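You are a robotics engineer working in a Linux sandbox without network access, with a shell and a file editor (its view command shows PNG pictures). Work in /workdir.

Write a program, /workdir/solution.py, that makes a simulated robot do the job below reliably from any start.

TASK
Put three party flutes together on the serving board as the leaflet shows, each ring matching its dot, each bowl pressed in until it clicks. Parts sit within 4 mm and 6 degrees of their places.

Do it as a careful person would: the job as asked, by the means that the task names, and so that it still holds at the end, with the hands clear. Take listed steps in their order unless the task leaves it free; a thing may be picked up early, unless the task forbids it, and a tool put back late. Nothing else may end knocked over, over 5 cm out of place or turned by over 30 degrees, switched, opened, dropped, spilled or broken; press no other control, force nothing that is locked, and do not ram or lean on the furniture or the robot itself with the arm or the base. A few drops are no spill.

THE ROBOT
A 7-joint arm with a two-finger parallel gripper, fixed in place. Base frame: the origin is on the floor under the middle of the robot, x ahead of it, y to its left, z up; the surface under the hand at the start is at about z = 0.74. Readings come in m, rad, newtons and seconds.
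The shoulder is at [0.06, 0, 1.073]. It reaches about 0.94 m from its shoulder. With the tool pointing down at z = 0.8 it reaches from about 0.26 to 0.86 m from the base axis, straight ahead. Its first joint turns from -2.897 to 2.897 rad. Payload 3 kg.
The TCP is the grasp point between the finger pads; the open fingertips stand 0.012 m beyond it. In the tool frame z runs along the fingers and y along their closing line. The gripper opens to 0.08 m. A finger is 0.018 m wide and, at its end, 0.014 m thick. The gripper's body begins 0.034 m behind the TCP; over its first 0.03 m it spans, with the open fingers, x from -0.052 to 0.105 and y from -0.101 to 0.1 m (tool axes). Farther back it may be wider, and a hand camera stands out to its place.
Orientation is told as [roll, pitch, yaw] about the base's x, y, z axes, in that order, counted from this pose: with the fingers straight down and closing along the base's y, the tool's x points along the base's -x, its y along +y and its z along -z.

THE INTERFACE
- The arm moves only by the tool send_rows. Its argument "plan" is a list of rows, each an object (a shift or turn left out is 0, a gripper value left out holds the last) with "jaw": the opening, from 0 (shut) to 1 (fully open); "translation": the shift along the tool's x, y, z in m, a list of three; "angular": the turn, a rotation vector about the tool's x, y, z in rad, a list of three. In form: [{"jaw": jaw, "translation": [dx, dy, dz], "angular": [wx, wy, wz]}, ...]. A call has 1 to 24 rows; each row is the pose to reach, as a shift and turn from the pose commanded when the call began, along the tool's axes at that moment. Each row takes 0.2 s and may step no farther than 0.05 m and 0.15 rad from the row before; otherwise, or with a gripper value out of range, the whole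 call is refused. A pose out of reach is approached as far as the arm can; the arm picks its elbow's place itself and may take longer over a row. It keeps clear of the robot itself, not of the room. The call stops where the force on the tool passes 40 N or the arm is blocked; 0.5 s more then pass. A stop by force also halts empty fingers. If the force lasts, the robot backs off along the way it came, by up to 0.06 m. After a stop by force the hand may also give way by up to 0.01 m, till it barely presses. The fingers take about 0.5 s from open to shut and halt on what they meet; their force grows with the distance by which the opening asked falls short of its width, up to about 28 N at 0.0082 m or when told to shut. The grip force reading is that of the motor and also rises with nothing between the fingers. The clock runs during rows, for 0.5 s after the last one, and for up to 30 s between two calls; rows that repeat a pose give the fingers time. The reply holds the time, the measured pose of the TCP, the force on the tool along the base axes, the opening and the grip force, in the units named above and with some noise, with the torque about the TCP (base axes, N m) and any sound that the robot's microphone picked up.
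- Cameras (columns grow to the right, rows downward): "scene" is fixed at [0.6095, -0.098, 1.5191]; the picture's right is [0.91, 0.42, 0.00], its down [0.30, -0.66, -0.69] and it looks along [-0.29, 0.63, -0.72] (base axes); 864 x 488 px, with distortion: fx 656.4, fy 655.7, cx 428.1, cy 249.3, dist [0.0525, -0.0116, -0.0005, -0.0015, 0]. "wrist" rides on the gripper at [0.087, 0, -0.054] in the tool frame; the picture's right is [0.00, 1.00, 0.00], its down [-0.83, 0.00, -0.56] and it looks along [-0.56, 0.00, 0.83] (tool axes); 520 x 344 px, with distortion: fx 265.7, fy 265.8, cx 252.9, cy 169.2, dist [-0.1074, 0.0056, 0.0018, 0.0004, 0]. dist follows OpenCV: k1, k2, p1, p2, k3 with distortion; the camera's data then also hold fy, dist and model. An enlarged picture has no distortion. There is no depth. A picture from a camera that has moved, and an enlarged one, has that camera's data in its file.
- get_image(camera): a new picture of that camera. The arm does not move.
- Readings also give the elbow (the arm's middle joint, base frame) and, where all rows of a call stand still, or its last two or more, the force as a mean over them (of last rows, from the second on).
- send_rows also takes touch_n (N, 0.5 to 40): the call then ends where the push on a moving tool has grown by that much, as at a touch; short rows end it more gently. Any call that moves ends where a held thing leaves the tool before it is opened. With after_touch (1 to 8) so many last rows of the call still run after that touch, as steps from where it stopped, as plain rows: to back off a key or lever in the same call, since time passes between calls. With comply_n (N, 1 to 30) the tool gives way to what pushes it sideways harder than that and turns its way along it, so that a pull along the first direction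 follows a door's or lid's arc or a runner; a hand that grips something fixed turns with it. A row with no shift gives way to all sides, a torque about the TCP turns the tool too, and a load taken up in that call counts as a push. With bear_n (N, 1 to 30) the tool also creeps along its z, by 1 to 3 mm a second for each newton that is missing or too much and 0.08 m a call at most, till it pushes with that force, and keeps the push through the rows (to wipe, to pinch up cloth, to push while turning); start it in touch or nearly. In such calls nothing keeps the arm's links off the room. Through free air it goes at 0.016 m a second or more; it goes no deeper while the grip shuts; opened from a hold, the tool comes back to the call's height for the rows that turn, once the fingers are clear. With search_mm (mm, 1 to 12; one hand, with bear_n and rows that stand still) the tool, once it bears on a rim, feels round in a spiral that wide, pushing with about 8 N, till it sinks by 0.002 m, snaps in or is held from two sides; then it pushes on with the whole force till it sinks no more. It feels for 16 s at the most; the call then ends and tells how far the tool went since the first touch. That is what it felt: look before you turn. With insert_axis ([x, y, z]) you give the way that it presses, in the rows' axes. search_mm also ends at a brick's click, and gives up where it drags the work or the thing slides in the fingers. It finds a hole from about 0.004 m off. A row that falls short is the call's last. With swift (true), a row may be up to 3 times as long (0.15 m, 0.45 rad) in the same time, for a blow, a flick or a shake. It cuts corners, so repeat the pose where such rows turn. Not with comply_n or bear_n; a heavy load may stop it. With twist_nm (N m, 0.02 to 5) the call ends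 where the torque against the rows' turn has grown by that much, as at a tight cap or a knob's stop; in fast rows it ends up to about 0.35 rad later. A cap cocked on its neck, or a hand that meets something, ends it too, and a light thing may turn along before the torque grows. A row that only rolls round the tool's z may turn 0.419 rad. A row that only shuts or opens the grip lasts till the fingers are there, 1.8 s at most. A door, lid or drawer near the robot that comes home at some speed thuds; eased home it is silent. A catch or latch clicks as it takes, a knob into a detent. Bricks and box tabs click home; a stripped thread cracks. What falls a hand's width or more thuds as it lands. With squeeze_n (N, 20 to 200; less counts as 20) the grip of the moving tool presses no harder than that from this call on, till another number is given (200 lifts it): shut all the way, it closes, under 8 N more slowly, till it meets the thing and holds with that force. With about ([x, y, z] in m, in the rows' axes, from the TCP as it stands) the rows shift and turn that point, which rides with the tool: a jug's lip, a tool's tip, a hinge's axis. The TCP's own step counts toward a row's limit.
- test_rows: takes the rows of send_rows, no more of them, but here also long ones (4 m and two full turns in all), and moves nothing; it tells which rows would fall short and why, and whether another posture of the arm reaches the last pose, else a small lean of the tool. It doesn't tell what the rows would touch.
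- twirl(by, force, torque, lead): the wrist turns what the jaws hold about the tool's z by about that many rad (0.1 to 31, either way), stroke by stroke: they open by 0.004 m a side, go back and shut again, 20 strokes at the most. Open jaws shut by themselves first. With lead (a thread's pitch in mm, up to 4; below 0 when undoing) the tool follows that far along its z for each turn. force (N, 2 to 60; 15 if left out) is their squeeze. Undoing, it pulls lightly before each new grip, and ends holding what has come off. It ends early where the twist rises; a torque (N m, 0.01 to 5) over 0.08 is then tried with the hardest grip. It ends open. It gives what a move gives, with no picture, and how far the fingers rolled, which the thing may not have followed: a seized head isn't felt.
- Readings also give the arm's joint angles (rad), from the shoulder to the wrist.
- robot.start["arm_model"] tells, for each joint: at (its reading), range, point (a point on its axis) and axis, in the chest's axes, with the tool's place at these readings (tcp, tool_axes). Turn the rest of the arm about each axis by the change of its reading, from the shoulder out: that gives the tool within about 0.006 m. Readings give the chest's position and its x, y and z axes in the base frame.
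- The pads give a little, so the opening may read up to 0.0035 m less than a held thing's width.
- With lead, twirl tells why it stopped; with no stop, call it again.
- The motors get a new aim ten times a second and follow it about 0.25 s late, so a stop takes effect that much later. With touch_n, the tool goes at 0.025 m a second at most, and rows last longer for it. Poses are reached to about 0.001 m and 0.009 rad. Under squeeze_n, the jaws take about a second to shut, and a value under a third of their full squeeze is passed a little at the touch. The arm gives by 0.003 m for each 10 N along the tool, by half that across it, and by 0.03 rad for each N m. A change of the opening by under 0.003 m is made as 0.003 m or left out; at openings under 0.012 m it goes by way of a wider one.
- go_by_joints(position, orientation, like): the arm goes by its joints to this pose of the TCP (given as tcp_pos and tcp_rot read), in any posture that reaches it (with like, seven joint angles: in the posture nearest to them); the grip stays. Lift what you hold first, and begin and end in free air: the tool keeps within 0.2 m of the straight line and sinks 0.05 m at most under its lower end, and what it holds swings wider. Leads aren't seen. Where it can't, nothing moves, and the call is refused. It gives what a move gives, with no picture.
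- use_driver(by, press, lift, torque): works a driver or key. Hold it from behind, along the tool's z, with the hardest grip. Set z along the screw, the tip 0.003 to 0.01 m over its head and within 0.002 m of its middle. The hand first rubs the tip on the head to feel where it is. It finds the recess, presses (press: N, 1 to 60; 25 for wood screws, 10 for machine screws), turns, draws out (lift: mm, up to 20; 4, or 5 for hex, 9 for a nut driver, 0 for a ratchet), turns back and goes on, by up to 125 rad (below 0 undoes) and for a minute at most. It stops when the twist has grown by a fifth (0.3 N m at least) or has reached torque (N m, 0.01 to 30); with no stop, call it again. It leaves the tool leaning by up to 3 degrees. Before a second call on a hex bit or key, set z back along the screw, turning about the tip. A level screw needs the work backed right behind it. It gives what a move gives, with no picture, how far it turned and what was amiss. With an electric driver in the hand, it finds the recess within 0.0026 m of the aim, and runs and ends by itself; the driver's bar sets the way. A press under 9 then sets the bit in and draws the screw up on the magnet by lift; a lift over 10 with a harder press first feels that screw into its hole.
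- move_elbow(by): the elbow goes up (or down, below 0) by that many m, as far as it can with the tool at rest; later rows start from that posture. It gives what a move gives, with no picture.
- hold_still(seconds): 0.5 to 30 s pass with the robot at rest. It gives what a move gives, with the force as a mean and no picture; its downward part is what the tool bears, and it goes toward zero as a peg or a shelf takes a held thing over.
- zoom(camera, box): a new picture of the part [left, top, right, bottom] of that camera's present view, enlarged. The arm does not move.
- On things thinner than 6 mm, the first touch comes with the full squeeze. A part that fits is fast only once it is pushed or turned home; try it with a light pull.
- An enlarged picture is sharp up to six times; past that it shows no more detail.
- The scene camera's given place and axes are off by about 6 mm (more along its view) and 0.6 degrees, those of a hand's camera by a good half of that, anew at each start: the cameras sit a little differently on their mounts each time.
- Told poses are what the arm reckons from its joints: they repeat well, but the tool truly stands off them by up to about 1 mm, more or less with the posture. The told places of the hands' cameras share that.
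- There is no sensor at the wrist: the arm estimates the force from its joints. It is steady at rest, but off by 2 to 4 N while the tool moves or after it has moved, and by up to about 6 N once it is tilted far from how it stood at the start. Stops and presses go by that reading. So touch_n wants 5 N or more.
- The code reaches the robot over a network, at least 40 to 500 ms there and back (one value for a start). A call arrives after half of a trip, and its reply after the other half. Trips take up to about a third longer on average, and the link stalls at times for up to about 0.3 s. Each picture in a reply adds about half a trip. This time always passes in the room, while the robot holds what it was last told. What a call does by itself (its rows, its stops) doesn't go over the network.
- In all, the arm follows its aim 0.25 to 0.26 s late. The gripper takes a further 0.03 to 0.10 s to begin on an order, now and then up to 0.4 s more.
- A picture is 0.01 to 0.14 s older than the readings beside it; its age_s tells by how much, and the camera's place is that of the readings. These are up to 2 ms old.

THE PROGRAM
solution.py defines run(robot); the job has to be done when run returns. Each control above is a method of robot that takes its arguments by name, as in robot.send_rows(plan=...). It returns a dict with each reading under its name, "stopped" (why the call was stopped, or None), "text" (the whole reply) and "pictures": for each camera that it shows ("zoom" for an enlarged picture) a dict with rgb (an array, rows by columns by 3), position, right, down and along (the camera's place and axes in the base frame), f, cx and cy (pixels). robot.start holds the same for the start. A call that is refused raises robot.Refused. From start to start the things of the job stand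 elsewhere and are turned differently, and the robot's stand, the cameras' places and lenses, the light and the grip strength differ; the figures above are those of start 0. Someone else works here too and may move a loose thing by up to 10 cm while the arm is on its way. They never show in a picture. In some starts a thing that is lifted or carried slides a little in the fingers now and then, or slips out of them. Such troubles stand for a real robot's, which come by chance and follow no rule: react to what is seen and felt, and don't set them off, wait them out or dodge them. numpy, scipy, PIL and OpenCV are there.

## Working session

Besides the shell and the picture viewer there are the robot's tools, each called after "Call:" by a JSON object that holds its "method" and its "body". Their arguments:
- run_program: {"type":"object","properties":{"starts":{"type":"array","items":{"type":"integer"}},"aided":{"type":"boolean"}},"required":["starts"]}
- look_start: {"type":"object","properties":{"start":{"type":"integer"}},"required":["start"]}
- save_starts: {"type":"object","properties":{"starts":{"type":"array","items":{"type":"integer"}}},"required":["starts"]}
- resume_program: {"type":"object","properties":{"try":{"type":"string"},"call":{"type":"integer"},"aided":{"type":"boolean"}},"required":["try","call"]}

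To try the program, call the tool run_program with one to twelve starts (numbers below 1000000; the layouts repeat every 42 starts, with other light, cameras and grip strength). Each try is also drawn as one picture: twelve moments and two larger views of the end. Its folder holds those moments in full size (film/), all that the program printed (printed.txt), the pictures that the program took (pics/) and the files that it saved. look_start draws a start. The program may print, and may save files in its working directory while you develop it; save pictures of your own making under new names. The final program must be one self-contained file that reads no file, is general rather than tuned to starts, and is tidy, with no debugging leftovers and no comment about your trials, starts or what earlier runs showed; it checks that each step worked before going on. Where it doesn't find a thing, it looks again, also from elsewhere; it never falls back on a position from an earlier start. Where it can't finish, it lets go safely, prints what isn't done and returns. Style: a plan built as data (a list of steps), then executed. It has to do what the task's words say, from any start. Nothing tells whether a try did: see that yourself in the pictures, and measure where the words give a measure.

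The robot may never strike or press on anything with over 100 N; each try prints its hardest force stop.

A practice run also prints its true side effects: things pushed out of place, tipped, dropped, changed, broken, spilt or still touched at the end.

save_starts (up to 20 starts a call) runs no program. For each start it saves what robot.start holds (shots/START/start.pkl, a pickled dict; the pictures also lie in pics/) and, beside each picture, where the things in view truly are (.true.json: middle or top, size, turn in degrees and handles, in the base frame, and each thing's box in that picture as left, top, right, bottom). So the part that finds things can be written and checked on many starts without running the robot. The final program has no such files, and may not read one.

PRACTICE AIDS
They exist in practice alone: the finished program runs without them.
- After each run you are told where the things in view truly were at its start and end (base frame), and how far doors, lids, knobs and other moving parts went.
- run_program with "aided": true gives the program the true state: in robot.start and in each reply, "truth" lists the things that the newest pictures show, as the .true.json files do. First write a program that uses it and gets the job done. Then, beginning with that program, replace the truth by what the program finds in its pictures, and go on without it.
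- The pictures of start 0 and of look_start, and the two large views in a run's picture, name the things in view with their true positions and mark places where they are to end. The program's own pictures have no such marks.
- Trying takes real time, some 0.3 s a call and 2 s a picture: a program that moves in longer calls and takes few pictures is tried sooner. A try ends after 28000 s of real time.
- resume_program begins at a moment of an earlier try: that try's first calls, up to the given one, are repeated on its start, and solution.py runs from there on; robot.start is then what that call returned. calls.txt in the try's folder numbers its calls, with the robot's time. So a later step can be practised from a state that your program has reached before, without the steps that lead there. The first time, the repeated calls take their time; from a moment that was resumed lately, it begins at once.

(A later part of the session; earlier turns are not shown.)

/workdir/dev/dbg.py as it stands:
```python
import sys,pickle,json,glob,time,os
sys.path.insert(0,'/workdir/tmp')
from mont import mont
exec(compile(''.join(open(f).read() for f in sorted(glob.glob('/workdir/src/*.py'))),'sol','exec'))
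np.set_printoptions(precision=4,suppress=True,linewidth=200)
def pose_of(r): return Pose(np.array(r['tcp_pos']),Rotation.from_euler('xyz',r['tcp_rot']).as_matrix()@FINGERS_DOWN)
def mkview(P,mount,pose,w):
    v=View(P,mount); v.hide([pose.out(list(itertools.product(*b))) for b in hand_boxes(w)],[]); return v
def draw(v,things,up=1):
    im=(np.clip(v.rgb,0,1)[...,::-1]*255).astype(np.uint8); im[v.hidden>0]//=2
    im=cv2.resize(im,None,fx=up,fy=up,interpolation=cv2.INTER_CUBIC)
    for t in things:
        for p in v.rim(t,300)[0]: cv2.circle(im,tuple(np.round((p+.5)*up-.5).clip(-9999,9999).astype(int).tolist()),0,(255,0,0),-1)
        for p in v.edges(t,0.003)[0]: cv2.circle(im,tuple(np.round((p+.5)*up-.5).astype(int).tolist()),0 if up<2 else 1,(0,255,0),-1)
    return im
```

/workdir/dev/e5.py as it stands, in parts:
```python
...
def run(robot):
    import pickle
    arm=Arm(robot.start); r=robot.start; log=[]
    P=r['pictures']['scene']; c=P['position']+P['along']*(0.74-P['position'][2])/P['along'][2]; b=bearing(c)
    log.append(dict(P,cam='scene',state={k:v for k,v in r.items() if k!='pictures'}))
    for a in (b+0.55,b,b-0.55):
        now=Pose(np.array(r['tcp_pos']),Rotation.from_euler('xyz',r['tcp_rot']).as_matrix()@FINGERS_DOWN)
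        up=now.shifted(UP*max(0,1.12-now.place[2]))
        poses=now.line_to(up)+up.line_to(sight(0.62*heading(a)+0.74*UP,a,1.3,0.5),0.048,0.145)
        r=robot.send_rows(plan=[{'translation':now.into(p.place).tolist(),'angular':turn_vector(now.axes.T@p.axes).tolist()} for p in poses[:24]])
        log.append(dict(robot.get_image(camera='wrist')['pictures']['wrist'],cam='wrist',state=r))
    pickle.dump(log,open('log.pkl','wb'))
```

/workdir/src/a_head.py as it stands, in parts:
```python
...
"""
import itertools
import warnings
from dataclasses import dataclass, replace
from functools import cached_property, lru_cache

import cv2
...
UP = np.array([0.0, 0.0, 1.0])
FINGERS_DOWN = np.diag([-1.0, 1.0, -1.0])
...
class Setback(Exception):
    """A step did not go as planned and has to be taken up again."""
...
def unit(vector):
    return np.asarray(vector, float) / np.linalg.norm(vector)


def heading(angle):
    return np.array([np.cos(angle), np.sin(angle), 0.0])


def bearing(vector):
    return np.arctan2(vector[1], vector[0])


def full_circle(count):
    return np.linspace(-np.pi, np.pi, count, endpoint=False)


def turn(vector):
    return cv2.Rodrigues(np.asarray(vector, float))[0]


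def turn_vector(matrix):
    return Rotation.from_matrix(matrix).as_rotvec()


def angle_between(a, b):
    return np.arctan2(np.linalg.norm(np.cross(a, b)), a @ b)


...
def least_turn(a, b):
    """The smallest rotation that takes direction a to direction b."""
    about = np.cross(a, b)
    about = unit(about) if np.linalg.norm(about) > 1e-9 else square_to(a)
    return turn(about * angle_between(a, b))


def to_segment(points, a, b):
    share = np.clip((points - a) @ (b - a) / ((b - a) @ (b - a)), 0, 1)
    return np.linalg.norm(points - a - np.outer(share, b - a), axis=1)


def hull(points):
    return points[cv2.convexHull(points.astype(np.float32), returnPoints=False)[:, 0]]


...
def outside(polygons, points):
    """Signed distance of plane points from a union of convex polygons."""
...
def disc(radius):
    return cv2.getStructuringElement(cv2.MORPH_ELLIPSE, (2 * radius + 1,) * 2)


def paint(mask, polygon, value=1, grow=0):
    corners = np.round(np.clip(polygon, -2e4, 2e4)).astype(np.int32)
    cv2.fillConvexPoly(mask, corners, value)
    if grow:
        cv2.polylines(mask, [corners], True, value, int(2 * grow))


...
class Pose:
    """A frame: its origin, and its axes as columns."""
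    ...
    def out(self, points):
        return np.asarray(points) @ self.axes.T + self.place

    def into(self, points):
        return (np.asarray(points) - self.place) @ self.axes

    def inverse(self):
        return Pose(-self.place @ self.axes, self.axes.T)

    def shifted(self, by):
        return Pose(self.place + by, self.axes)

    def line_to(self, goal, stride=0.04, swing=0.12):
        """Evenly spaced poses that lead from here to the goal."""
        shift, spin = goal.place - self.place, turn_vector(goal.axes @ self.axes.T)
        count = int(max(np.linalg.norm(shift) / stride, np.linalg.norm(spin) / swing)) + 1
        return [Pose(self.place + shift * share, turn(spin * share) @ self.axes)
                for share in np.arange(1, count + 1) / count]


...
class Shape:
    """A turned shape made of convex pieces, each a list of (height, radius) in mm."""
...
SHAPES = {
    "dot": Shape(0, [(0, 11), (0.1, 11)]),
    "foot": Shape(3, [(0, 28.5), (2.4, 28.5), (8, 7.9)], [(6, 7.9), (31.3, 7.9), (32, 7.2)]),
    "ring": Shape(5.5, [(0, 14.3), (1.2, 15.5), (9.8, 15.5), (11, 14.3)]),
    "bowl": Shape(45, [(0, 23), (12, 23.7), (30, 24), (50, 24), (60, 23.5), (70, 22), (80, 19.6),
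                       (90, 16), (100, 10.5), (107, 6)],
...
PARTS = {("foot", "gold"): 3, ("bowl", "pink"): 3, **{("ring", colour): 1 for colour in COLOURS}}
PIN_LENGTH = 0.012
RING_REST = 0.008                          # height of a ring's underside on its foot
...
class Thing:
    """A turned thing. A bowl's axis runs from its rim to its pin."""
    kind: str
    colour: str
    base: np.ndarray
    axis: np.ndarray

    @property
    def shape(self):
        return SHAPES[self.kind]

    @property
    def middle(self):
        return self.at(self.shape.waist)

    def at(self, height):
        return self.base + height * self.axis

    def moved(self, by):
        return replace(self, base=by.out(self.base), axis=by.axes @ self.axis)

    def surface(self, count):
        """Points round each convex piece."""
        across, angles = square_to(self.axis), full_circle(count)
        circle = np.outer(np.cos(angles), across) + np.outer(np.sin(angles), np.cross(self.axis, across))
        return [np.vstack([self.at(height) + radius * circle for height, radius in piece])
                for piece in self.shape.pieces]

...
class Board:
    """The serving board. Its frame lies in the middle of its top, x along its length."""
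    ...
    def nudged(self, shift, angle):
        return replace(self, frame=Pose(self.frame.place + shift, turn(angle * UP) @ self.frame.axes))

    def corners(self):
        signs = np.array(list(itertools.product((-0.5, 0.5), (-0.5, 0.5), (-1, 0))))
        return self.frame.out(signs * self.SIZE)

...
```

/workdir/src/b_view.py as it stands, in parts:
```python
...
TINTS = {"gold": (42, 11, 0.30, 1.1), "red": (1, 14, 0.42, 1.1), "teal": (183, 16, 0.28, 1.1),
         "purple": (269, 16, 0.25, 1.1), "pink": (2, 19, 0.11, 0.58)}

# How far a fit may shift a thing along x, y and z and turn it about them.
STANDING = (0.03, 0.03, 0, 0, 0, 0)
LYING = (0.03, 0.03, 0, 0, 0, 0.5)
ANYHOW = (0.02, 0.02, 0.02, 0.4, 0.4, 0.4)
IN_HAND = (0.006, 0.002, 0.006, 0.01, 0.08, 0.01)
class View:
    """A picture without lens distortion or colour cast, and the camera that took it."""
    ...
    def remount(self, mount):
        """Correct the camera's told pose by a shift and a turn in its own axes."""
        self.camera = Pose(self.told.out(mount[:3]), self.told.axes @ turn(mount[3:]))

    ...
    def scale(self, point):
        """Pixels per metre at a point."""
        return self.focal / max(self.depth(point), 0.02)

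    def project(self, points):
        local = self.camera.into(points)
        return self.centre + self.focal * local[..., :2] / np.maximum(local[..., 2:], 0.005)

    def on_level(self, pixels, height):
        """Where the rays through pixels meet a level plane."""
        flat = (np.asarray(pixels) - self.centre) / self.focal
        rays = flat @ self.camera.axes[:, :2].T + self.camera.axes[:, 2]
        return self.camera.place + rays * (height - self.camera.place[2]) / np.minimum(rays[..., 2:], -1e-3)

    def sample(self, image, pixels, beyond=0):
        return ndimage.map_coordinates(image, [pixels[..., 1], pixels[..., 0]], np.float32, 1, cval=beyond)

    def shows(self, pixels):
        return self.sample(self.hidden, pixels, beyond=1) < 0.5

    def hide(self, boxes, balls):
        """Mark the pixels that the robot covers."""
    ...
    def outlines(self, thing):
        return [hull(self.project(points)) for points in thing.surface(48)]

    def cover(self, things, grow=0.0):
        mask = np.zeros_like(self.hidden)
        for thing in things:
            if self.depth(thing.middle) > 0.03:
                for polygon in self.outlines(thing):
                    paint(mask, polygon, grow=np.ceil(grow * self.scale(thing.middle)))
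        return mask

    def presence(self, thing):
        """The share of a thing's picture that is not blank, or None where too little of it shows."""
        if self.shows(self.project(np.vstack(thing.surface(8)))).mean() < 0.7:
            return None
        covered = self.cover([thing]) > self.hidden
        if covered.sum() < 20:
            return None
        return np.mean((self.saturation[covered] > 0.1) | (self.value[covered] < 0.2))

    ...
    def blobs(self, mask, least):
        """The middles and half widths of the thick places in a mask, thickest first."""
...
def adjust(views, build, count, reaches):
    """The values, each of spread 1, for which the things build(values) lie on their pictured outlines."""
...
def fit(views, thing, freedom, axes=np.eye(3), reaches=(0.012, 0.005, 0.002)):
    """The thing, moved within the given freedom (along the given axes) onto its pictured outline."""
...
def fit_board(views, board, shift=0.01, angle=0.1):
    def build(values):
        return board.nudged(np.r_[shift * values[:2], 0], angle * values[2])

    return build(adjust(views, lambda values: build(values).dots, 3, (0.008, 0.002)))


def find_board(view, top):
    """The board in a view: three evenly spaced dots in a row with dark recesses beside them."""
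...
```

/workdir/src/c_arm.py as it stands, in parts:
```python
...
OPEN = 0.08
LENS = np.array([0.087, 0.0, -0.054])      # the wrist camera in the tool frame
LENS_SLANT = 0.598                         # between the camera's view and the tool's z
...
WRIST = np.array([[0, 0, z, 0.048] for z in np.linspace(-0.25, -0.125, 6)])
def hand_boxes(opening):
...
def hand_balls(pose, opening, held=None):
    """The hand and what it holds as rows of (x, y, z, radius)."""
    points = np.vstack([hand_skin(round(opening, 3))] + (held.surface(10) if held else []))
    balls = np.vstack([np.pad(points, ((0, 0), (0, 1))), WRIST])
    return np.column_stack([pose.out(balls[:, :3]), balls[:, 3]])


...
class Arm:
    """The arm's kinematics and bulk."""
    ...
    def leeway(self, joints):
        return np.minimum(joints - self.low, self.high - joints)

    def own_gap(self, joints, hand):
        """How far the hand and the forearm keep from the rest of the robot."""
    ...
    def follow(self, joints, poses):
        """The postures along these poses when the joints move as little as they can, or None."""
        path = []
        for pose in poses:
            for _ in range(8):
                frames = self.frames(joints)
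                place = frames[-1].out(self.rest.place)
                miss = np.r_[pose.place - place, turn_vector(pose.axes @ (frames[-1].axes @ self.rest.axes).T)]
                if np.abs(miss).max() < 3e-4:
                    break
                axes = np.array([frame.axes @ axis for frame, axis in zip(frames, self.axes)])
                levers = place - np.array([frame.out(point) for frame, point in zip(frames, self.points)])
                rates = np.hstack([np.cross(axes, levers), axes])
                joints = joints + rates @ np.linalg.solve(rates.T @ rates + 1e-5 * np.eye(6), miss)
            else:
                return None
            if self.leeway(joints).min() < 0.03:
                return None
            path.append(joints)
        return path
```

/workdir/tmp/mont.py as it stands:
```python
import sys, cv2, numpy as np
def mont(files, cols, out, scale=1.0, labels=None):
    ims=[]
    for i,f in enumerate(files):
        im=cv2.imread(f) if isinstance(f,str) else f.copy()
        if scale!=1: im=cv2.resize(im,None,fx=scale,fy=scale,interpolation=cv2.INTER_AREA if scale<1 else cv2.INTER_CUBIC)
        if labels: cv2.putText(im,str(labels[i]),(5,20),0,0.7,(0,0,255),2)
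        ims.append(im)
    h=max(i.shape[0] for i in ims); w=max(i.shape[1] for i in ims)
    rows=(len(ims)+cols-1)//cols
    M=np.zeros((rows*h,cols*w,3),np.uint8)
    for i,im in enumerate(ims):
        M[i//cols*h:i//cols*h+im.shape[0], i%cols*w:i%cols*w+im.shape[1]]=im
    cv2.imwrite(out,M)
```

View /workdir/tmp/m1.png

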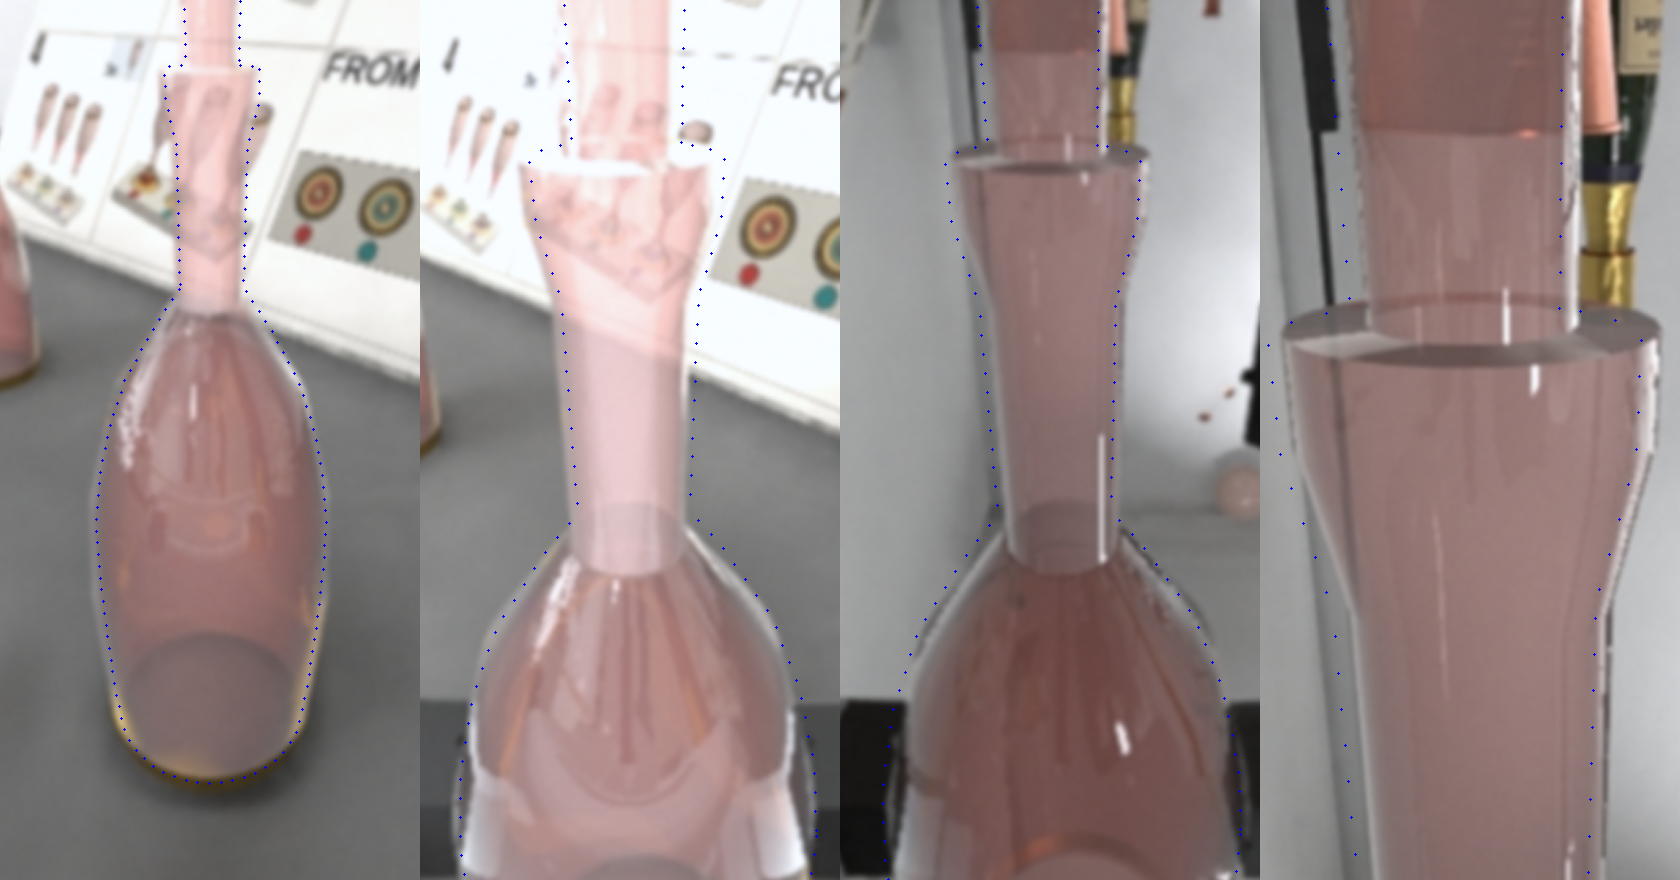

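```bash
cd /workdir; python3 - <<'E'
def sub(f,a,b):
    s=open(f).read(); assert s.count(a)==1,(f,a,s.count(a)); open(f,'w').write(s.replace(a,b))
sub('src/a_head.py','''    def surface(self, count):
        """Points round each convex piece."""''','''    def surface(self, count, girth=1.0):
        """Points round each convex piece."""''')
sub('src/a_head.py','self.at(height) + radius * circle','self.at(height) + girth * radius * circle')
sub('src/a_head.py','''    def at(self, height):''','''    @property
    def sort(self):
        return self.kind, self.colour

    @property
    def standing(self):
        return self.axis[2] > 0.995

    def at(self, height):''')
sub('src/a_head.py','"foot": Shape(3, [(0, 28.5), (2.4, 28.5), (8, 7.9)]','"foot": Shape(3, [(0, 28.5), (2.3, 28.5), (8.5, 7.9)]')
sub('src/b_view.py','''        return [hull(self.project(points)) for points in thing.surface(48)]''','''        girth = TINTED_GIRTH if thing.kind == "bowl" else 1.0
        return [hull(self.project(points)) for points in thing.surface(48, girth)]''')
sub('src/b_view.py','''
# How far a fit''','''TINTED_GIRTH = 0.95                        # a bowl's clear wall mirrors at its very edge

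# How far a fit''')
sub('src/b_view.py','''LYING = (0.03, 0.03, 0, 0, 0, 0.5)''','''LYING = (0.03, 0.03, 0.001, 0.02, 0.02, 0.5)''')
sub('src/b_view.py','''    def on_level(self, pixels, height):
        """Where the rays through pixels meet a level plane."""
        flat = (np.asarray(pixels) - self.centre) / self.focal
        rays = flat @ self.camera.axes[:, :2].T + self.camera.axes[:, 2]
''','''    def rays(self, pixels):
        return (np.asarray(pixels) - self.centre) / self.focal @ self.camera.axes[:, :2].T + self.camera.axes[:, 2]

    def on_level(self, pixels, height):
        """Where the rays through pixels meet a level plane."""
        rays = self.rays(pixels)
''')
sub('src/c_arm.py','''when the joints move as little as they can, or None."""''','''when the joints move as little as they can, as far as they get."""''')
sub('src/c_arm.py','''            else:
                return None
            if self.leeway(joints).min() < 0.03:
                return None
''','''            if np.abs(miss).max() >= 3e-4 or self.leeway(joints).min() < 0.03:
                break
''')
E
cat > tmp/sub.py <<'E'
def sub(f,a,b):
    import glob
    f=glob.glob(f'/workdir/src/{f}*.py')[0]
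    s=open(f).read(); assert s.count(a)==1,(f,a,s.count(a)); open(f,'w').write(s.replace(a,b))
def between(f,a,z,b):
    import glob
    f=glob.glob(f'/workdir/src/{f}*.py')[0]
    s=open(f).read(); assert s.count(a)==1,(f,a,s.count(a)); i=s.index(a); j=s.index(z,i+1); open(f,'w').write(s[:i]+b+s[j:])
E
cat > src/d_room.py <<'E'
# ---------------------------------------------------------------- what is known of the table

CELL = 0.01
GRID = np.stack(np.meshgrid(*[np.arange(-1.3, 1.3, CELL)] * 2, [0.0]), axis=-1)[:, :, 0]
CLUTTER_HEIGHT = 0.29                      # taken for all that is not seen to be bare table
REACH = 0.97


class Room:
    """The board, the parts, and where the table is free."""

    def __init__(self, scene):
        self.table = 0.74
        self.scene_camera = scene.camera.place
        self.centre = scene.on_level(scene.centre, self.table)
        self.board = None
        self.loose = []
        self.seated = set()
        self.mistaken = []                 # sightings that a closer look did not bear out
        self.in_scene = set()              # things that the scene camera has shown
        self.bare = np.zeros(GRID.shape[:2], bool)
        self.to_clutter = self.to_brink = np.full(GRID.shape[:2], -1.0)

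    @property
    def seats(self):
        return [self.board.seat(*step) for step in sorted(self.seated)]

    def parts(self, sort):
        return [thing for thing in self.loose if thing.sort == sort]

    def missing(self, held):
        known = [thing.sort for thing in self.loose + self.seats + [held] if thing]
        return [sort for sort, count in PARTS.items() if known.count(sort) < count]

    def remember(self, thing):
        self.loose = [other for other in self.loose if other.sort != thing.sort
                      or np.linalg.norm(other.middle - thing.middle) > 1.6 * thing.shape.radius] + [thing]

    def forget(self, thing):
        self.loose = [other for other in self.loose if other is not thing]

    def plain(self, view):
        """The pixels of a view that show bare table."""
        cells = GRID + self.table * UP
        likely = (np.linalg.norm(cells - self.centre, axis=-1) < 0.5) & (self.bare if self.bare.any() else
                                                                         np.abs(np.linalg.norm(GRID, axis=-1) - 0.62) < 0.15)
        pixels = view.project(cells[likely])
        pixels = pixels[view.shows(pixels)]
        greys = view.sample(view.value, pixels) if len(pixels) > 50 else view.value
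        return view.plain(np.percentile(greys, 45))

    def chart(self, view):
        """Add what a view shows of the bare table to the map."""
        cells = GRID + self.table * UP
        count, patches, stats, _ = cv2.connectedComponentsWithStats(self.plain(view) & ~view.hidden, connectivity=4)
        wide = np.r_[False, stats[1:, cv2.CC_STAT_AREA] > 0.02 * patches.size]
        steep = view.camera.place[2] - self.table > 0.42 * np.linalg.norm(cells - view.camera.place, axis=-1)
        self.bare |= (view.sample(wide[patches].astype(np.uint8), view.project(cells)) > 0.9) & steep

    def measure_room(self):
        """Work out how far each cell is from unknown things, and from those or the table's edge."""
        cells = GRID + self.table * UP
        for thing in self.loose:
            top = thing.at(thing.shape.length) + 1e-6
            nearness = to_segment(GRID.reshape(-1, 3)[:, :2], thing.base[:2], top[:2]).reshape(self.bare.shape)
            self.bare |= nearness < thing.shape.radius + 0.018
        if self.board:
            self.bare |= self.board.distance(cells) < 0.03
        patches, _ = ndimage.label(ndimage.binary_opening(self.bare, iterations=2))
        table = patches == np.bincount(patches.ravel(), minlength=2)[1:].argmax() + 1
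        top, fan = np.zeros((2, *table.shape), np.uint8)
        if table.any():
            paint(top, hull(np.argwhere(table)[:, ::-1]))
        paint(fan, hull(np.argwhere(table | (np.linalg.norm(GRID, axis=-1) < 0.45))[:, ::-1]))
        in_front = (fan > 0) & ~ndimage.binary_erosion(top, iterations=3) & ndimage.binary_erosion(fan, iterations=4)
        clutter = ndimage.binary_opening(~(self.bare | in_front), np.ones((3, 3)), border_value=1)
        distance = ndimage.distance_transform_edt
        self.to_clutter = CELL * (distance(~clutter) - distance(clutter))
        self.to_brink = CELL * distance(~clutter & (top > 0))

    @staticmethod
    def read(chart, points):
        return ndimage.map_coordinates(chart, ((points[:, :2] - GRID[0, 0, :2]) / CELL).T[::-1], order=1, mode="nearest")

    def gaps(self, balls):
        """How much room these balls leave to each obstacle, beyond the least that is needed."""
        points, radii = balls[:, :3], balls[:, 3]
        heights = points[:, 2] - self.table
        gaps = [(heights - radii).min() - 0.001,
                (np.maximum(self.read(self.to_clutter, points), heights - CLUTTER_HEIGHT) - radii).min(),
                (np.linalg.norm(points - self.scene_camera, axis=1) - radii).min() - 0.05]
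        if self.board:
            gaps.append((self.board.distance(points) - radii).min() - 0.002)
        for thing in self.loose + self.seats:
            rough = to_segment(points, thing.base, thing.at(thing.shape.length)) - radii - thing.shape.radius
            near = rough < 0.04
            gaps.append((thing.distance(points[near]) - radii[near]).min() - 0.004 if near.any() else rough.min())
        return np.array(gaps)

    def free_spots(self, near):
        """Roomy places on the table, the best first."""
        cells = GRID[::3, ::3].reshape(-1, 3) + self.table * UP
        room = np.minimum(self.read(self.to_brink, cells), self.board.distance(cells))
        for thing in self.loose:
            room = np.minimum(room, thing.distance(cells))
        cost = (np.linalg.norm((cells - near)[:, :2], axis=1) - 6 * np.minimum(room, 0.15)
                + 2 * np.abs(np.linalg.norm(cells[:, :2], axis=1) - 0.6))
        return [cells[index] for index in np.argsort(cost)[:12:3] if room[index] > 0.05]

    def gone(self, view, things, fixed):
        """Those of the things whose places a view shows empty. The fixed camera may never have shown some."""
        absent = []
        for thing in things:
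            presence = view.presence(thing)
            if presence is None:
                continue
            if fixed and presence > 0.65:
                self.in_scene.add(thing)
            if presence < 0.4 and (thing in self.in_scene or not fixed):
                absent.append(thing)
        return absent

    def suspects(self, view, sort, known):
        """Pixels where a part of this sort may lie on the table or the board, besides the known things."""
        shape = SHAPES[sort[0]]
        ground = self.plain(view)
        if self.board:
            paint(ground, hull(view.project(self.board.corners())), grow=2)
        alike = [thing for thing in known if thing.colour == sort[1] or {thing.colour, sort[1]} == {"red", "pink"}]
        mask = view.mask(sort[1]) & ~view.hidden & ~view.cover(alike, 0.002)
        mask = ndimage.binary_fill_holes(cv2.morphologyEx(mask, cv2.MORPH_CLOSE, disc(1))).astype(np.uint8)
        around = np.array([heading(angle)[:2] for angle in full_circle(24)])
        for pixel, half_width in view.blobs(mask, 2):
            place = view.on_level(pixel, self.table + shape.waist)
            radius = shape.radius * view.scale(place)
            if (0.35 < half_width / radius < 2.2 and np.linalg.norm(place[:2]) < REACH
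                    and view.sample(ground, pixel + (1.8 * radius + 3) * around).mean() > 0.25):
                yield pixel

    def detect(self, view, sort, known):
        """The parts of a sort that stand upright on the table in a view."""
        found = []
        for pixel in self.suspects(view, sort, known):
            if any(outside(view.outlines(thing), pixel[None])[0] < 0 for thing in found):
                continue
            waist = SHAPES[sort[0]].waist
            thing = fit([view], Thing(*sort, view.on_level(pixel, self.table + waist) - waist * UP, UP), STANDING)
            on_board = self.board and self.board.distance(thing.base) < 0.6 * thing.shape.radius
            if view.support(thing) > 0.62 and view.presence(thing) and not on_board and not any(
                    other.sort == sort and np.linalg.norm(other.base - thing.base) < 0.012
                    for other in found + self.mistaken):
                found.append(thing)
        return found

    def observe(self, view, held=None, fixed=False):
        """Bring the list of loose parts up to date with a view; tell whether any of them has moved."""
        gone = self.gone(view, self.loose, fixed)
        self.loose = [thing for thing in self.loose if thing not in gone]
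        known = self.seats + [thing for thing in self.loose if not thing.standing] + ([held] if held else [])
        changed = bool(gone)
        for sort in self.missing(held) if fixed else PARTS:
            for thing in self.detect(view, sort, known + (self.board.dots if self.board else [])):
                new = all(np.linalg.norm(other.base - thing.base) > 0.012 for other in self.parts(sort))
                if new or not fixed:
                    self.remember(thing)
                changed |= new
        return changed


E
cat > src/e_plan.py <<'E'
# ---------------------------------------------------------------- planning moves

LEVELS = (0.045, 0.075, 0.12, 0.19, 0.23, 0.28, 0.34)      # heights of passage over the table


@dataclass
class Option:
    """One way to do something: the pose to arrive at, then those to visit in straight lines."""
    cost: float
    poses: list
    part: Thing = None
    grip: Thing = None


@dataclass
class Route:
    """Up, across and down. The crossing is a list of poses or, where the posture changes, of joint angles."""
    option: Option
    rise: list
    crossing: list
    by_joints: bool
    descent: list


def sight(point, yaw, elevation, distance):
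    """The pose from which the wrist camera looks at a point."""
    axes = turn(yaw * UP) @ FINGERS_DOWN @ turn([0, elevation + LENS_SLANT - np.pi / 2, 0])
    along = axes @ [-np.sin(LENS_SLANT), 0, np.cos(LENS_SLANT)]
    return Pose(point - distance * along - axes @ LENS, axes)


def holding(grip, thing, axes):
    """The pose, turned least from the given axes, in which a thing held as grip stands where thing does."""
    axes = least_turn(axes @ grip.axis, thing.axis) @ axes
    return Pose(thing.base - axes @ grip.base, axes)


def all_round(grip, thing, count):
    axes = least_turn(grip.axis, thing.axis)
    return [holding(grip, thing, turn(spin * thing.axis) @ axes) for spin in full_circle(count)]


def through(poses):
    return [pose for a, b in zip(poses, poses[1:]) for pose in a.line_to(b, 0.03)]


def crowding(gaps):
    return np.exp(-gaps / 0.008).sum() if gaps.min() > 0 else np.inf


class Planner:
    """Chooses among options from one posture of the arm, and finds the way there."""

    def __init__(self, arm, room, joints, opening, held):
        self.arm, self.room, self.joints, self.opening, self.held = arm, room, joints, opening, held

    def gaps(self, path, held=None):
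        rows = []
        for joints in path:
            hand = hand_balls(self.arm.tool(joints), self.opening, held)
            links = self.arm.balls(joints) + [0, 0, 0, 0.008]
            rows.append(np.r_[self.room.gaps(np.vstack([hand, links])), self.arm.own_gap(joints, hand)])
        return np.min(rows, axis=0)

    def strain(self, joints):
        """How awkward postures are, and how far from the present one."""
        return (3 * np.exp(-self.arm.leeway(joints) / 0.15).sum(-1) + 0.12 * joints[..., 2] ** 2
                + np.minimum(joints[..., 1] + 0.3, 0) ** 2 + 0.08 * np.linalg.norm(joints - self.joints, axis=-1))

    def cost_of(self, joints, poses):
        """What it costs to go from a posture straight through poses; infinite if that fails."""
        steps = through([self.arm.tool(joints)] + poses)
        path = self.arm.follow(joints, steps)
        return crowding(self.gaps(path)) + self.strain(np.array(path)).max() if len(path) == len(steps) else np.inf

    def ranked(self, options):
        """Options with a posture for each, the cheapest first; each is worked out only as far as needed."""
        ticket = itertools.count()
        queue = [(option.cost, next(ticket), "hand", option, None) for option in options]
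        heapq.heapify(queue)
        while queue:
            cost, _, stage, option, joints = heapq.heappop(queue)
            if cost == np.inf:
                return
            if stage == "hand":
                gaps = np.min([self.room.gaps(hand_balls(pose, self.opening)) for pose in option.poses], axis=0)
                heapq.heappush(queue, (cost + crowding(gaps), next(ticket), "posture", option, None))
            elif stage == "posture":
                postures, taken = self.arm.postures(option.poses[0]), []
                for joints in postures[np.argsort(self.strain(postures))]:
                    if len(taken) < 5 and all(np.abs(joints - other).max() > 0.35 for other in taken):
                        taken.append(joints)
                        heapq.heappush(queue, (cost + self.strain(joints), next(ticket), "arm", option, joints))
            elif stage == "arm":
                total = option.cost + self.cost_of(joints, option.poses)
                heapq.heappush(queue, (total, next(ticket), "ready", option, joints))
            else:
                yield cost, option, joints

    def climb(self, joints, level):
        """The postures on the way straight up till nothing of the hand is below a level."""
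        pose = self.arm.tool(joints)
        balls = hand_balls(pose, self.opening, self.held)
        rise = self.room.table + level - (balls[:, 2] - balls[:, 3]).min()
        return [joints] + (self.arm.follow(joints, pose.line_to(pose.shifted(rise * UP))) if rise > 0 else [])

    def route(self, option, goal, level):
        tool = self.arm.tool
        rise, top = self.climb(self.joints, level), self.climb(goal, level)[-1]
        sweep = list(np.linspace(rise[-1], top, int(np.abs(top - rise[-1]).max() / 0.09) + 2)[1:])
        crossing = [tool(joints) for joints in sweep]
        natural = self.arm.follow(rise[-1], crossing)
        by_joints = len(natural) < len(sweep) or np.abs(natural[-1] - top).max() > 0.2
        path = sweep if by_joints else natural
        gaps = self.gaps(path, self.held)
        if gaps[:-1].min() < (0.035 if by_joints else 0.018) or gaps[-1] < 0:
            return None
        descent = crossing[-1].line_to(option.poses[0], 0.03)
        down = self.arm.follow(path[-1], descent)
        if (len(down) < len(descent) or self.gaps(down, self.held).min() < 0
                or self.cost_of(down[-1], option.poses) == np.inf):
            return None
        return Route(option, [tool(joints) for joints in rise[1:]], sweep if by_joints else crossing, by_joints, descent)

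    def best(self, options, shunned=()):
        """The route to the best option. A load is carried low; the empty hand passes over everything."""
        for _, option, goal in itertools.islice(self.ranked(options), 25):
            if any(np.abs(goal - other).max() < 0.4 for other in shunned):
                continue
            for level in LEVELS if self.held else LEVELS[3:]:
                route = self.route(option, goal, level)
                if route:
                    return route
        return None


E
cat > src/f_hand.py <<'E'
# ---------------------------------------------------------------- working the robot

class Hand:
    """Moves the robot and keeps track of its pose, of what it holds and of what it hears."""

    def __init__(self, robot):
        self.robot, self.arm = robot, Arm(robot.start)
        self.mounts = {"wrist": np.zeros(6), "scene": np.zeros(6)}
        self.held = None                   # the held part in the tool frame
        self.sounds = []
        self.take(robot.start)
        self.aim = self.pose

    def take(self, reply):
        self.pose = Pose(np.array(reply["tcp_pos"]),
                         Rotation.from_euler("xyz", reply["tcp_rot"]).as_matrix() @ FINGERS_DOWN)
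        self.joints, self.force = np.array(reply["joint angles"]), np.array(reply["ft_force"])
        self.opening = reply["grip_width"]
        if reply.get("heard"):
            self.sounds.append(str(reply["heard"]))

    @property
    def load(self):
        """The held part in the base frame."""
        return self.held and self.held.moved(self.pose)

    def view_of(self, picture, camera):
        view = View(picture, self.mounts[camera])
        boxes = [self.pose.out(list(itertools.product(*box))) for box in hand_boxes(self.opening)]
        wrist = np.column_stack([self.pose.out(WRIST[:, :3]), WRIST[:, 3]])
        column = [np.r_[self.arm.points[0] - drop * UP, 0.11] for drop in (0, 0.1, 0.2, 0.3)]
        view.hide(boxes, np.vstack([wrist, self.arm.balls(self.joints), column]))
        return view

    def look(self, camera="wrist", box=None):
        if box is None:
            return self.view_of(self.robot.get_image(camera=camera)["pictures"][camera], camera)
        return self.view_of(self.robot.zoom(camera=camera, box=box)["pictures"]["zoom"], camera)

    def send(self, poses, opening=None, **settings):
        """Go through poses; tell whether the last one was reached without a stop."""
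        poses = [pose for a, b in zip([self.aim] + poses, poses) for pose in a.line_to(b, 0.048, 0.145)]
        jaw = {} if opening is None else {"jaw": float(np.clip(opening / OPEN, 0, 1))}
        for first in range(0, len(poses), 24):
            batch = poses[first:first + 24]
            rows = [{"translation": self.aim.into(pose.place).tolist(),
                     "angular": turn_vector(self.aim.axes.T @ pose.axes).tolist(), **jaw} for pose in batch]
            if not self.arrive(self.robot.send_rows(plan=rows, **settings), batch[-1]):
                return False
        return True

    def arrive(self, reply, goal):
        self.take(reply)
        reached = not reply["stopped"] and "out of reach" not in reply["text"]
        self.aim = goal if reached else self.pose
        if self.held and self.opening < 0.004:
            kind, self.held = self.held.kind, None
            raise Setback(f"the {kind} left the fingers")
        return reached

    def go(self, poses, opening=None):
        if not self.send(poses, opening):
            self.wait()
            raise Setback("the arm was stopped on its way")

    def wait(self):
        self.send([self.aim] * 2)

    def swing(self, path):
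        """Follow a path of joint angles, in stretches short enough to be taken directly."""
        for joints in path[::-1][::8][::-1]:
            goal = self.arm.tool(joints)
            with warnings.catch_warnings():
                warnings.simplefilter("ignore")        # a level tool's roll and yaw are one and the same
                angles = Rotation.from_matrix(goal.axes @ FINGERS_DOWN).as_euler("xyz")
            reply = self.robot.go_by_joints(position=goal.place.tolist(), orientation=angles.tolist(),
                                            like=joints.tolist())
            if not self.arrive(reply, goal) or np.abs(self.joints - joints).max() > 0.5:
                self.wait()
                raise Setback("the arm did not reach its posture")

    def shift(self, by, stride=0.03, **settings):
        return self.send(self.aim.line_to(self.aim.shifted(by), stride), **settings)

    def settle(self, goal, lead=np.zeros(3), within=0.0004):
        """Go to a nearby pose and work off what is left, judged at a point given in the tool frame."""
        for attempt in range(4):
            spin = goal.axes @ self.pose.axes.T if attempt == 0 else np.eye(3)
            now, wanted = self.pose.out(lead), goal.out(lead)
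            if attempt and np.linalg.norm(wanted - now) < within:
                return
            self.go(self.aim.line_to(Pose(wanted + spin @ (self.aim.place - now), spin @ self.aim.axes), 0.02))

    def grip(self, opening):
        self.send([self.aim], opening)

    def release(self, by=0.016):
        self.held = None
        self.grip(self.opening + by)


E
cat > src/g_job.py <<'E'
# ---------------------------------------------------------------- the job

SIDE_GRIP_HEIGHT = 0.057                   # leaves the hand clear of the table both ways up
STEM_BOX = [128, 0, 378, 200]              # where the wrist camera shows a held bowl's stem
OPENINGS = {"foot": 0.04, "ring": 0.05, "bowl": OPEN}
TOUCH, HARDEST_PRESS = 7, 32
TRIES = 8


def grip_on(part, height, lean):
    """The part in the tool frame, with this height of its axis between the pads."""
    axis = np.array([np.sin(lean), 0, -np.cos(lean)])
    return replace(part, base=0.002 * UP - height * axis, axis=axis)


def grips(part, by_stem=False):
    """The ways to hold a part, each with its cost."""
    leans = (0, 0.25, -0.25, 0.5, -0.45, 0.8, 1.05)
    if part.kind == "foot":
        return [(abs(lean), grip_on(part, 0.023, lean)) for lean in leans]
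    if part.kind == "ring":
        return [(abs(lean), grip_on(part, 0.002 + 0.01 * np.cos(lean) + 0.009 * abs(np.sin(lean)), lean))
                for lean in leans]
    if by_stem:
        return [(abs(lean), grip_on(part, 0.138, lean)) for lean in leans]
    return [(0.0, grip_on(part, SIDE_GRIP_HEIGHT, np.pi / 2))]


def sideways(grip):
    return grip.kind == "bowl" and grip.axis[0] > 0.9


def stand_off(pose, grip):
    """The pose before a grasp from which the wrist camera shows the whole part."""
    return pose.shifted(pose.axes @ [0.025 if sideways(grip) else 0, 0, -0.055])


class Job:
    """The steps of the job."""

    def __init__(self, robot):
        self.hand = Hand(robot)
        pictures = robot.start["pictures"]
        scene = self.hand.view_of(pictures["scene"], "scene") if "scene" in pictures else self.hand.look("scene")
        self.room = Room(scene)
        board = find_board(scene, self.room.table + Board.SIZE[2])
        if board:
            self.room.centre = (self.room.centre + board.frame.place) / 2
        self.clicked = set()
        self.shunned = []                  # postures that the robot refused
        self.board_known = False

    # ---- getting about

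    def planner(self, opening):
        return Planner(self.hand.arm, self.room, self.hand.joints, opening, self.hand.held)

    def plan(self, options, opening=None):
        opening = self.hand.opening + 0.016 if self.hand.held else opening or OPEN
        return self.planner(opening).best(options, self.shunned)

    def cross(self, route):
        self.hand.go(route.rise)
        if not route.by_joints:
            self.hand.go(route.crossing, None if self.hand.held else OPEN)
            return
        try:
            self.hand.swing(route.crossing)
        except self.hand.robot.Refused as refusal:
            self.shunned += self.hand.arm.follow(route.crossing[-1], route.descent)[-1:]
            raise Setback(f"a posture was refused ({refusal})") from refusal

    def look_at(self, point, aside=0.0, elevation=1.25, distance=0.4):
        """A wrist picture of a point from about this direction, or None where the arm finds no such place."""
        options = [Option(abs(yaw) + 2 * abs(tilt) + 5 * abs(step),
                          [sight(point, bearing(point) + aside + yaw, elevation + tilt, distance + step)])
                   for yaw in (0, -0.3, 0.3, -0.7, 0.7) for tilt in (0, -0.2, 0.2, -0.4)
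                   for step in (0, -0.05, 0.05, 0.1, 0.17)]
        route = self.plan(options)
        if route is None:
            return None
        self.cross(route)
        self.hand.go(route.descent + route.descent[-1:], None if self.hand.held else OPEN)
        return self.hand.look()

    # ---- finding things

    def sweep(self):
        """Wrist pictures of the table: the middle of the work first, then farther out and from other sides."""
        middle = bearing(self.room.centre)
        side = 1 if bearing(self.hand.pose.place) > middle else -1
        for angle, reach, aside in ((0.5, 0.66, 0), (0, 0.66, 0), (-0.5, 0.66, 0), (-0.3, 0.75, -0.8),
                                    (-0.3, 0.75, 0.8), (0.3, 0.75, 0.8), (0.3, 0.75, -0.8),
                                    (0.95, 0.7, 0), (0, 0.45, 0), (-0.95, 0.7, 0)):
            view = self.look_at(reach * heading(middle + side * angle) + self.room.table * UP, aside, 1.3, 0.5)
            if view:
                yield view

    def survey(self):
        """Find the board and the parts, map the free table and put the cameras' told places right."""
        room, views = self.room, []
        for view in self.sweep():
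            views.append(view)
            room.board = room.board or find_board(view, room.table + Board.SIZE[2])
            room.observe(view)
            room.chart(view)
            if len(views) >= 3 and room.board and not room.missing(None):
                break
        if not room.board:
            raise Setback("the serving board was not found")
        room.measure_room()
        self.calibrate_wrist()
        self.calibrate_scene()
        self.board_known = True
        for view in views:
            view.remount(self.hand.mounts["wrist"])
            room.observe(view)
        scene = self.hand.look("scene")
        room.observe(scene, fixed=True)
        room.chart(scene)
        room.measure_room()

    def calibrate_wrist(self):
        """Fit the wrist camera's mount, the board and the table's height to views of the dots from all round."""
        room, views, boards = self.room, [], []
        for aside, elevation, distance in ((-1.3, 1.1, 0.36), (0, 0.95, 0.2), (1.4, 1.35, 0.22), (2.8, 1.0, 0.22)):
            view = self.look_at(room.board.frame.place, aside, elevation, distance)
            board = view and find_board(view, room.table + Board.SIZE[2])
            if view:
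                room.observe(view)
                room.chart(view)
            if board:
                if boards and np.linalg.norm(board.frame.place - boards[-1].frame.place) > 0.025:
                    room.board = board
                    raise Setback("the board moved")
                room.board = board
                views.append(view)
                boards.append(board)
        if len(views) < 2:
            raise Setback("the board's dots were not seen from enough sides")

        def build(values):
            self.hand.mounts["wrist"] = values[:6] * np.repeat([0.004, 0.007], 3)
            for view in views:
                view.remount(self.hand.mounts["wrist"])
            return boards[0].nudged(values[6:9] * [0.01, 0.01, 0.001], 0.1 * values[9])

        board = build(adjust(views, lambda values: build(values).dots, 10, (0.02, 0.01, 0.004, 0.002)))
        if np.mean([view.support(dot) for view in views for dot in board.dots]) < 0.75:
            self.hand.mounts["wrist"] = np.zeros(6)
            raise Setback("the views of the board do not agree")
        room.board, room.table = board, board.frame.place[2] - Board.SIZE[2]

    def calibrate_scene(self):
        """Turn the scene camera's told axes so that it shows the things where the wrist camera found them."""
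        room, view = self.room, self.hand.look("scene")
        margin, votes = 24, 0
        for colour in TINTS:
            expected = view.cover([thing for thing in room.loose + room.board.dots if thing.colour == colour])
            seen = np.pad(view.mask(colour), margin).astype(np.float32)
            votes = votes + cv2.matchTemplate(seen, expected.astype(np.float32), cv2.TM_CCORR) / (expected.sum() + 50)
        right, down = (np.array(cv2.minMaxLoc(votes)[3]) - margin) / view.focal
        rough = self.hand.mounts["scene"] + [0, 0, 0, down, -right, 0]

        def build(values):
            self.hand.mounts["scene"] = rough + values * 0.003
            view.remount(self.hand.mounts["scene"])
            return room.loose + room.board.dots

        build(adjust([view], build, 6, (0.006, 0.003)))

    def inspect_board(self):
        """Look at the board from above: where it lies now, and whether all that was put on it still is."""
        room = self.room
        near = (self.look_at(room.board.frame.place, aside, 1.3, 0.36) for aside in (0, 0.9, -0.9))
        for view in itertools.chain(filter(None, near), self.sweep()):
            board = fit_board([view], room.board)
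            if sorted(view.support(dot) for dot in board.dots)[1] < 0.6:
                board = find_board(view, room.table + Board.SIZE[2])
            if not board:
                continue
            far = np.linalg.norm(board.frame.place - room.board.frame.place) > 0.12
            room.board = board
            if far:
                return self.inspect_board()
            room.seated -= {step for step in room.seated if self.unseated(view, step)}
            self.clicked &= room.seated
            room.observe(view, self.hand.load)
            room.measure_room()
            self.board_known = True
            return
        raise Setback("the serving board was not found")

    def unseated(self, view, step):
        """Whether a view shows that a part is not in its place; what is under another part is taken to be."""
        kind, colour = step
        seat = self.room.board.seat(*step)
        above = [thing for thing in self.room.seats + [self.hand.load]
                 if thing and thing.colour != seat.colour and thing.middle[2] > seat.middle[2]]
        whole = view.cover([seat])
        shown = (whole & ~view.hidden & ~view.cover(above, 0.002)) > 0
        return shown.sum() > 0.4 * whole.sum() > 20 and view.mask(seat.colour)[shown].mean() < 0.2

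    def examine(self, sort, place):
        """Find a part that may lie anyhow near a place, from two sides."""
        room, views, rays = self.room, [], []
        known = room.loose + room.seats + room.board.dots
        for aside in (0.9, -0.9, 0.0):
            view = self.look_at(place, aside, 1.05, 0.3) if len(views) < 2 else None
            pixels = list(room.suspects(view, sort, known)) if view else []
            if pixels:
                views.append(view)
                rays.append(unit(view.rays(min(pixels, key=lambda p: np.linalg.norm(p - view.project(place))))))
        if len(views) < 2:
            return None
        across = [np.eye(3) - np.outer(ray, ray) for ray in rays]
        middle = np.linalg.lstsq(sum(across), sum(a @ view.camera.place for a, view in zip(across, views)), rcond=None)[0]
        axes = [UP, -UP] + [np.cos(rise) * heading(angle) + np.sin(rise) * UP
                            for rise in (-0.6, 0, 0.5, 1.0) for angle in full_circle(20)]
        guesses = [Thing(*sort, middle - SHAPES[sort[0]].waist * axis, axis) for axis in axes]

        def overlap(thing):
            return sum((2.0 * view.mask(thing.colour)[view.cover([thing]) > view.hidden] - 1).sum() for view in views)

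        def support(thing):
            return np.mean([view.support(thing) for view in views])

        thing = max((fit(views, guess, ANYHOW, reaches=(0.02, 0.01, 0.005, 0.002))
                     for guess in sorted(guesses, key=overlap)[-6:]), key=support)
        if thing.kind == "ring" and thing.axis[2] < 0:
            thing = replace(thing, base=thing.at(thing.shape.length), axis=-thing.axis)
        lowest = np.vstack(thing.surface(16))[:, 2].min() - room.table
        return thing if support(thing) > 0.45 and -0.008 < lowest < 0.05 else None

    def search(self, sorts):
        """Look for missing parts: first around the hand, then all over the table."""
        room, tried = self.room, []
        below = np.r_[self.hand.pose.place[:2], room.table]
        for view in itertools.chain(filter(None, [self.look_at(below, 0, 1.3, 0.45)]), self.sweep()):
            room.observe(view)
            for sort in sorts:
                pixels = room.suspects(view, sort, room.loose + room.seats + room.board.dots)
                for place in [view.on_level(pixel, room.table + 0.02) for pixel in pixels]:
                    fresh = all(other != sort or np.linalg.norm(place - spot) > 0.04 for other, spot in tried)
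                    if fresh and sort in room.missing(None):
                        tried.append((sort, place))
                        thing = self.examine(sort, place)
                        if thing:
                            room.remember(thing)
            if not set(sorts) & set(room.missing(None)):
                break
        else:
            room.mistaken.clear()
        room.measure_room()

    def watch(self, wrist=True):
        """Take note of anything that has been moved; tell whether there is."""
        room, scene = self.room, self.hand.look("scene")
        changed = room.observe(scene, self.hand.load, fixed=True)
        if room.gone(scene, room.board.dots, fixed=True):
            room.in_scene -= set(room.board.dots)
            self.board_known = False
            raise Setback("the board seems to have moved")
        if wrist:
            changed |= room.observe(self.hand.look(), self.hand.load)
        return changed

    # ---- picking up and putting down

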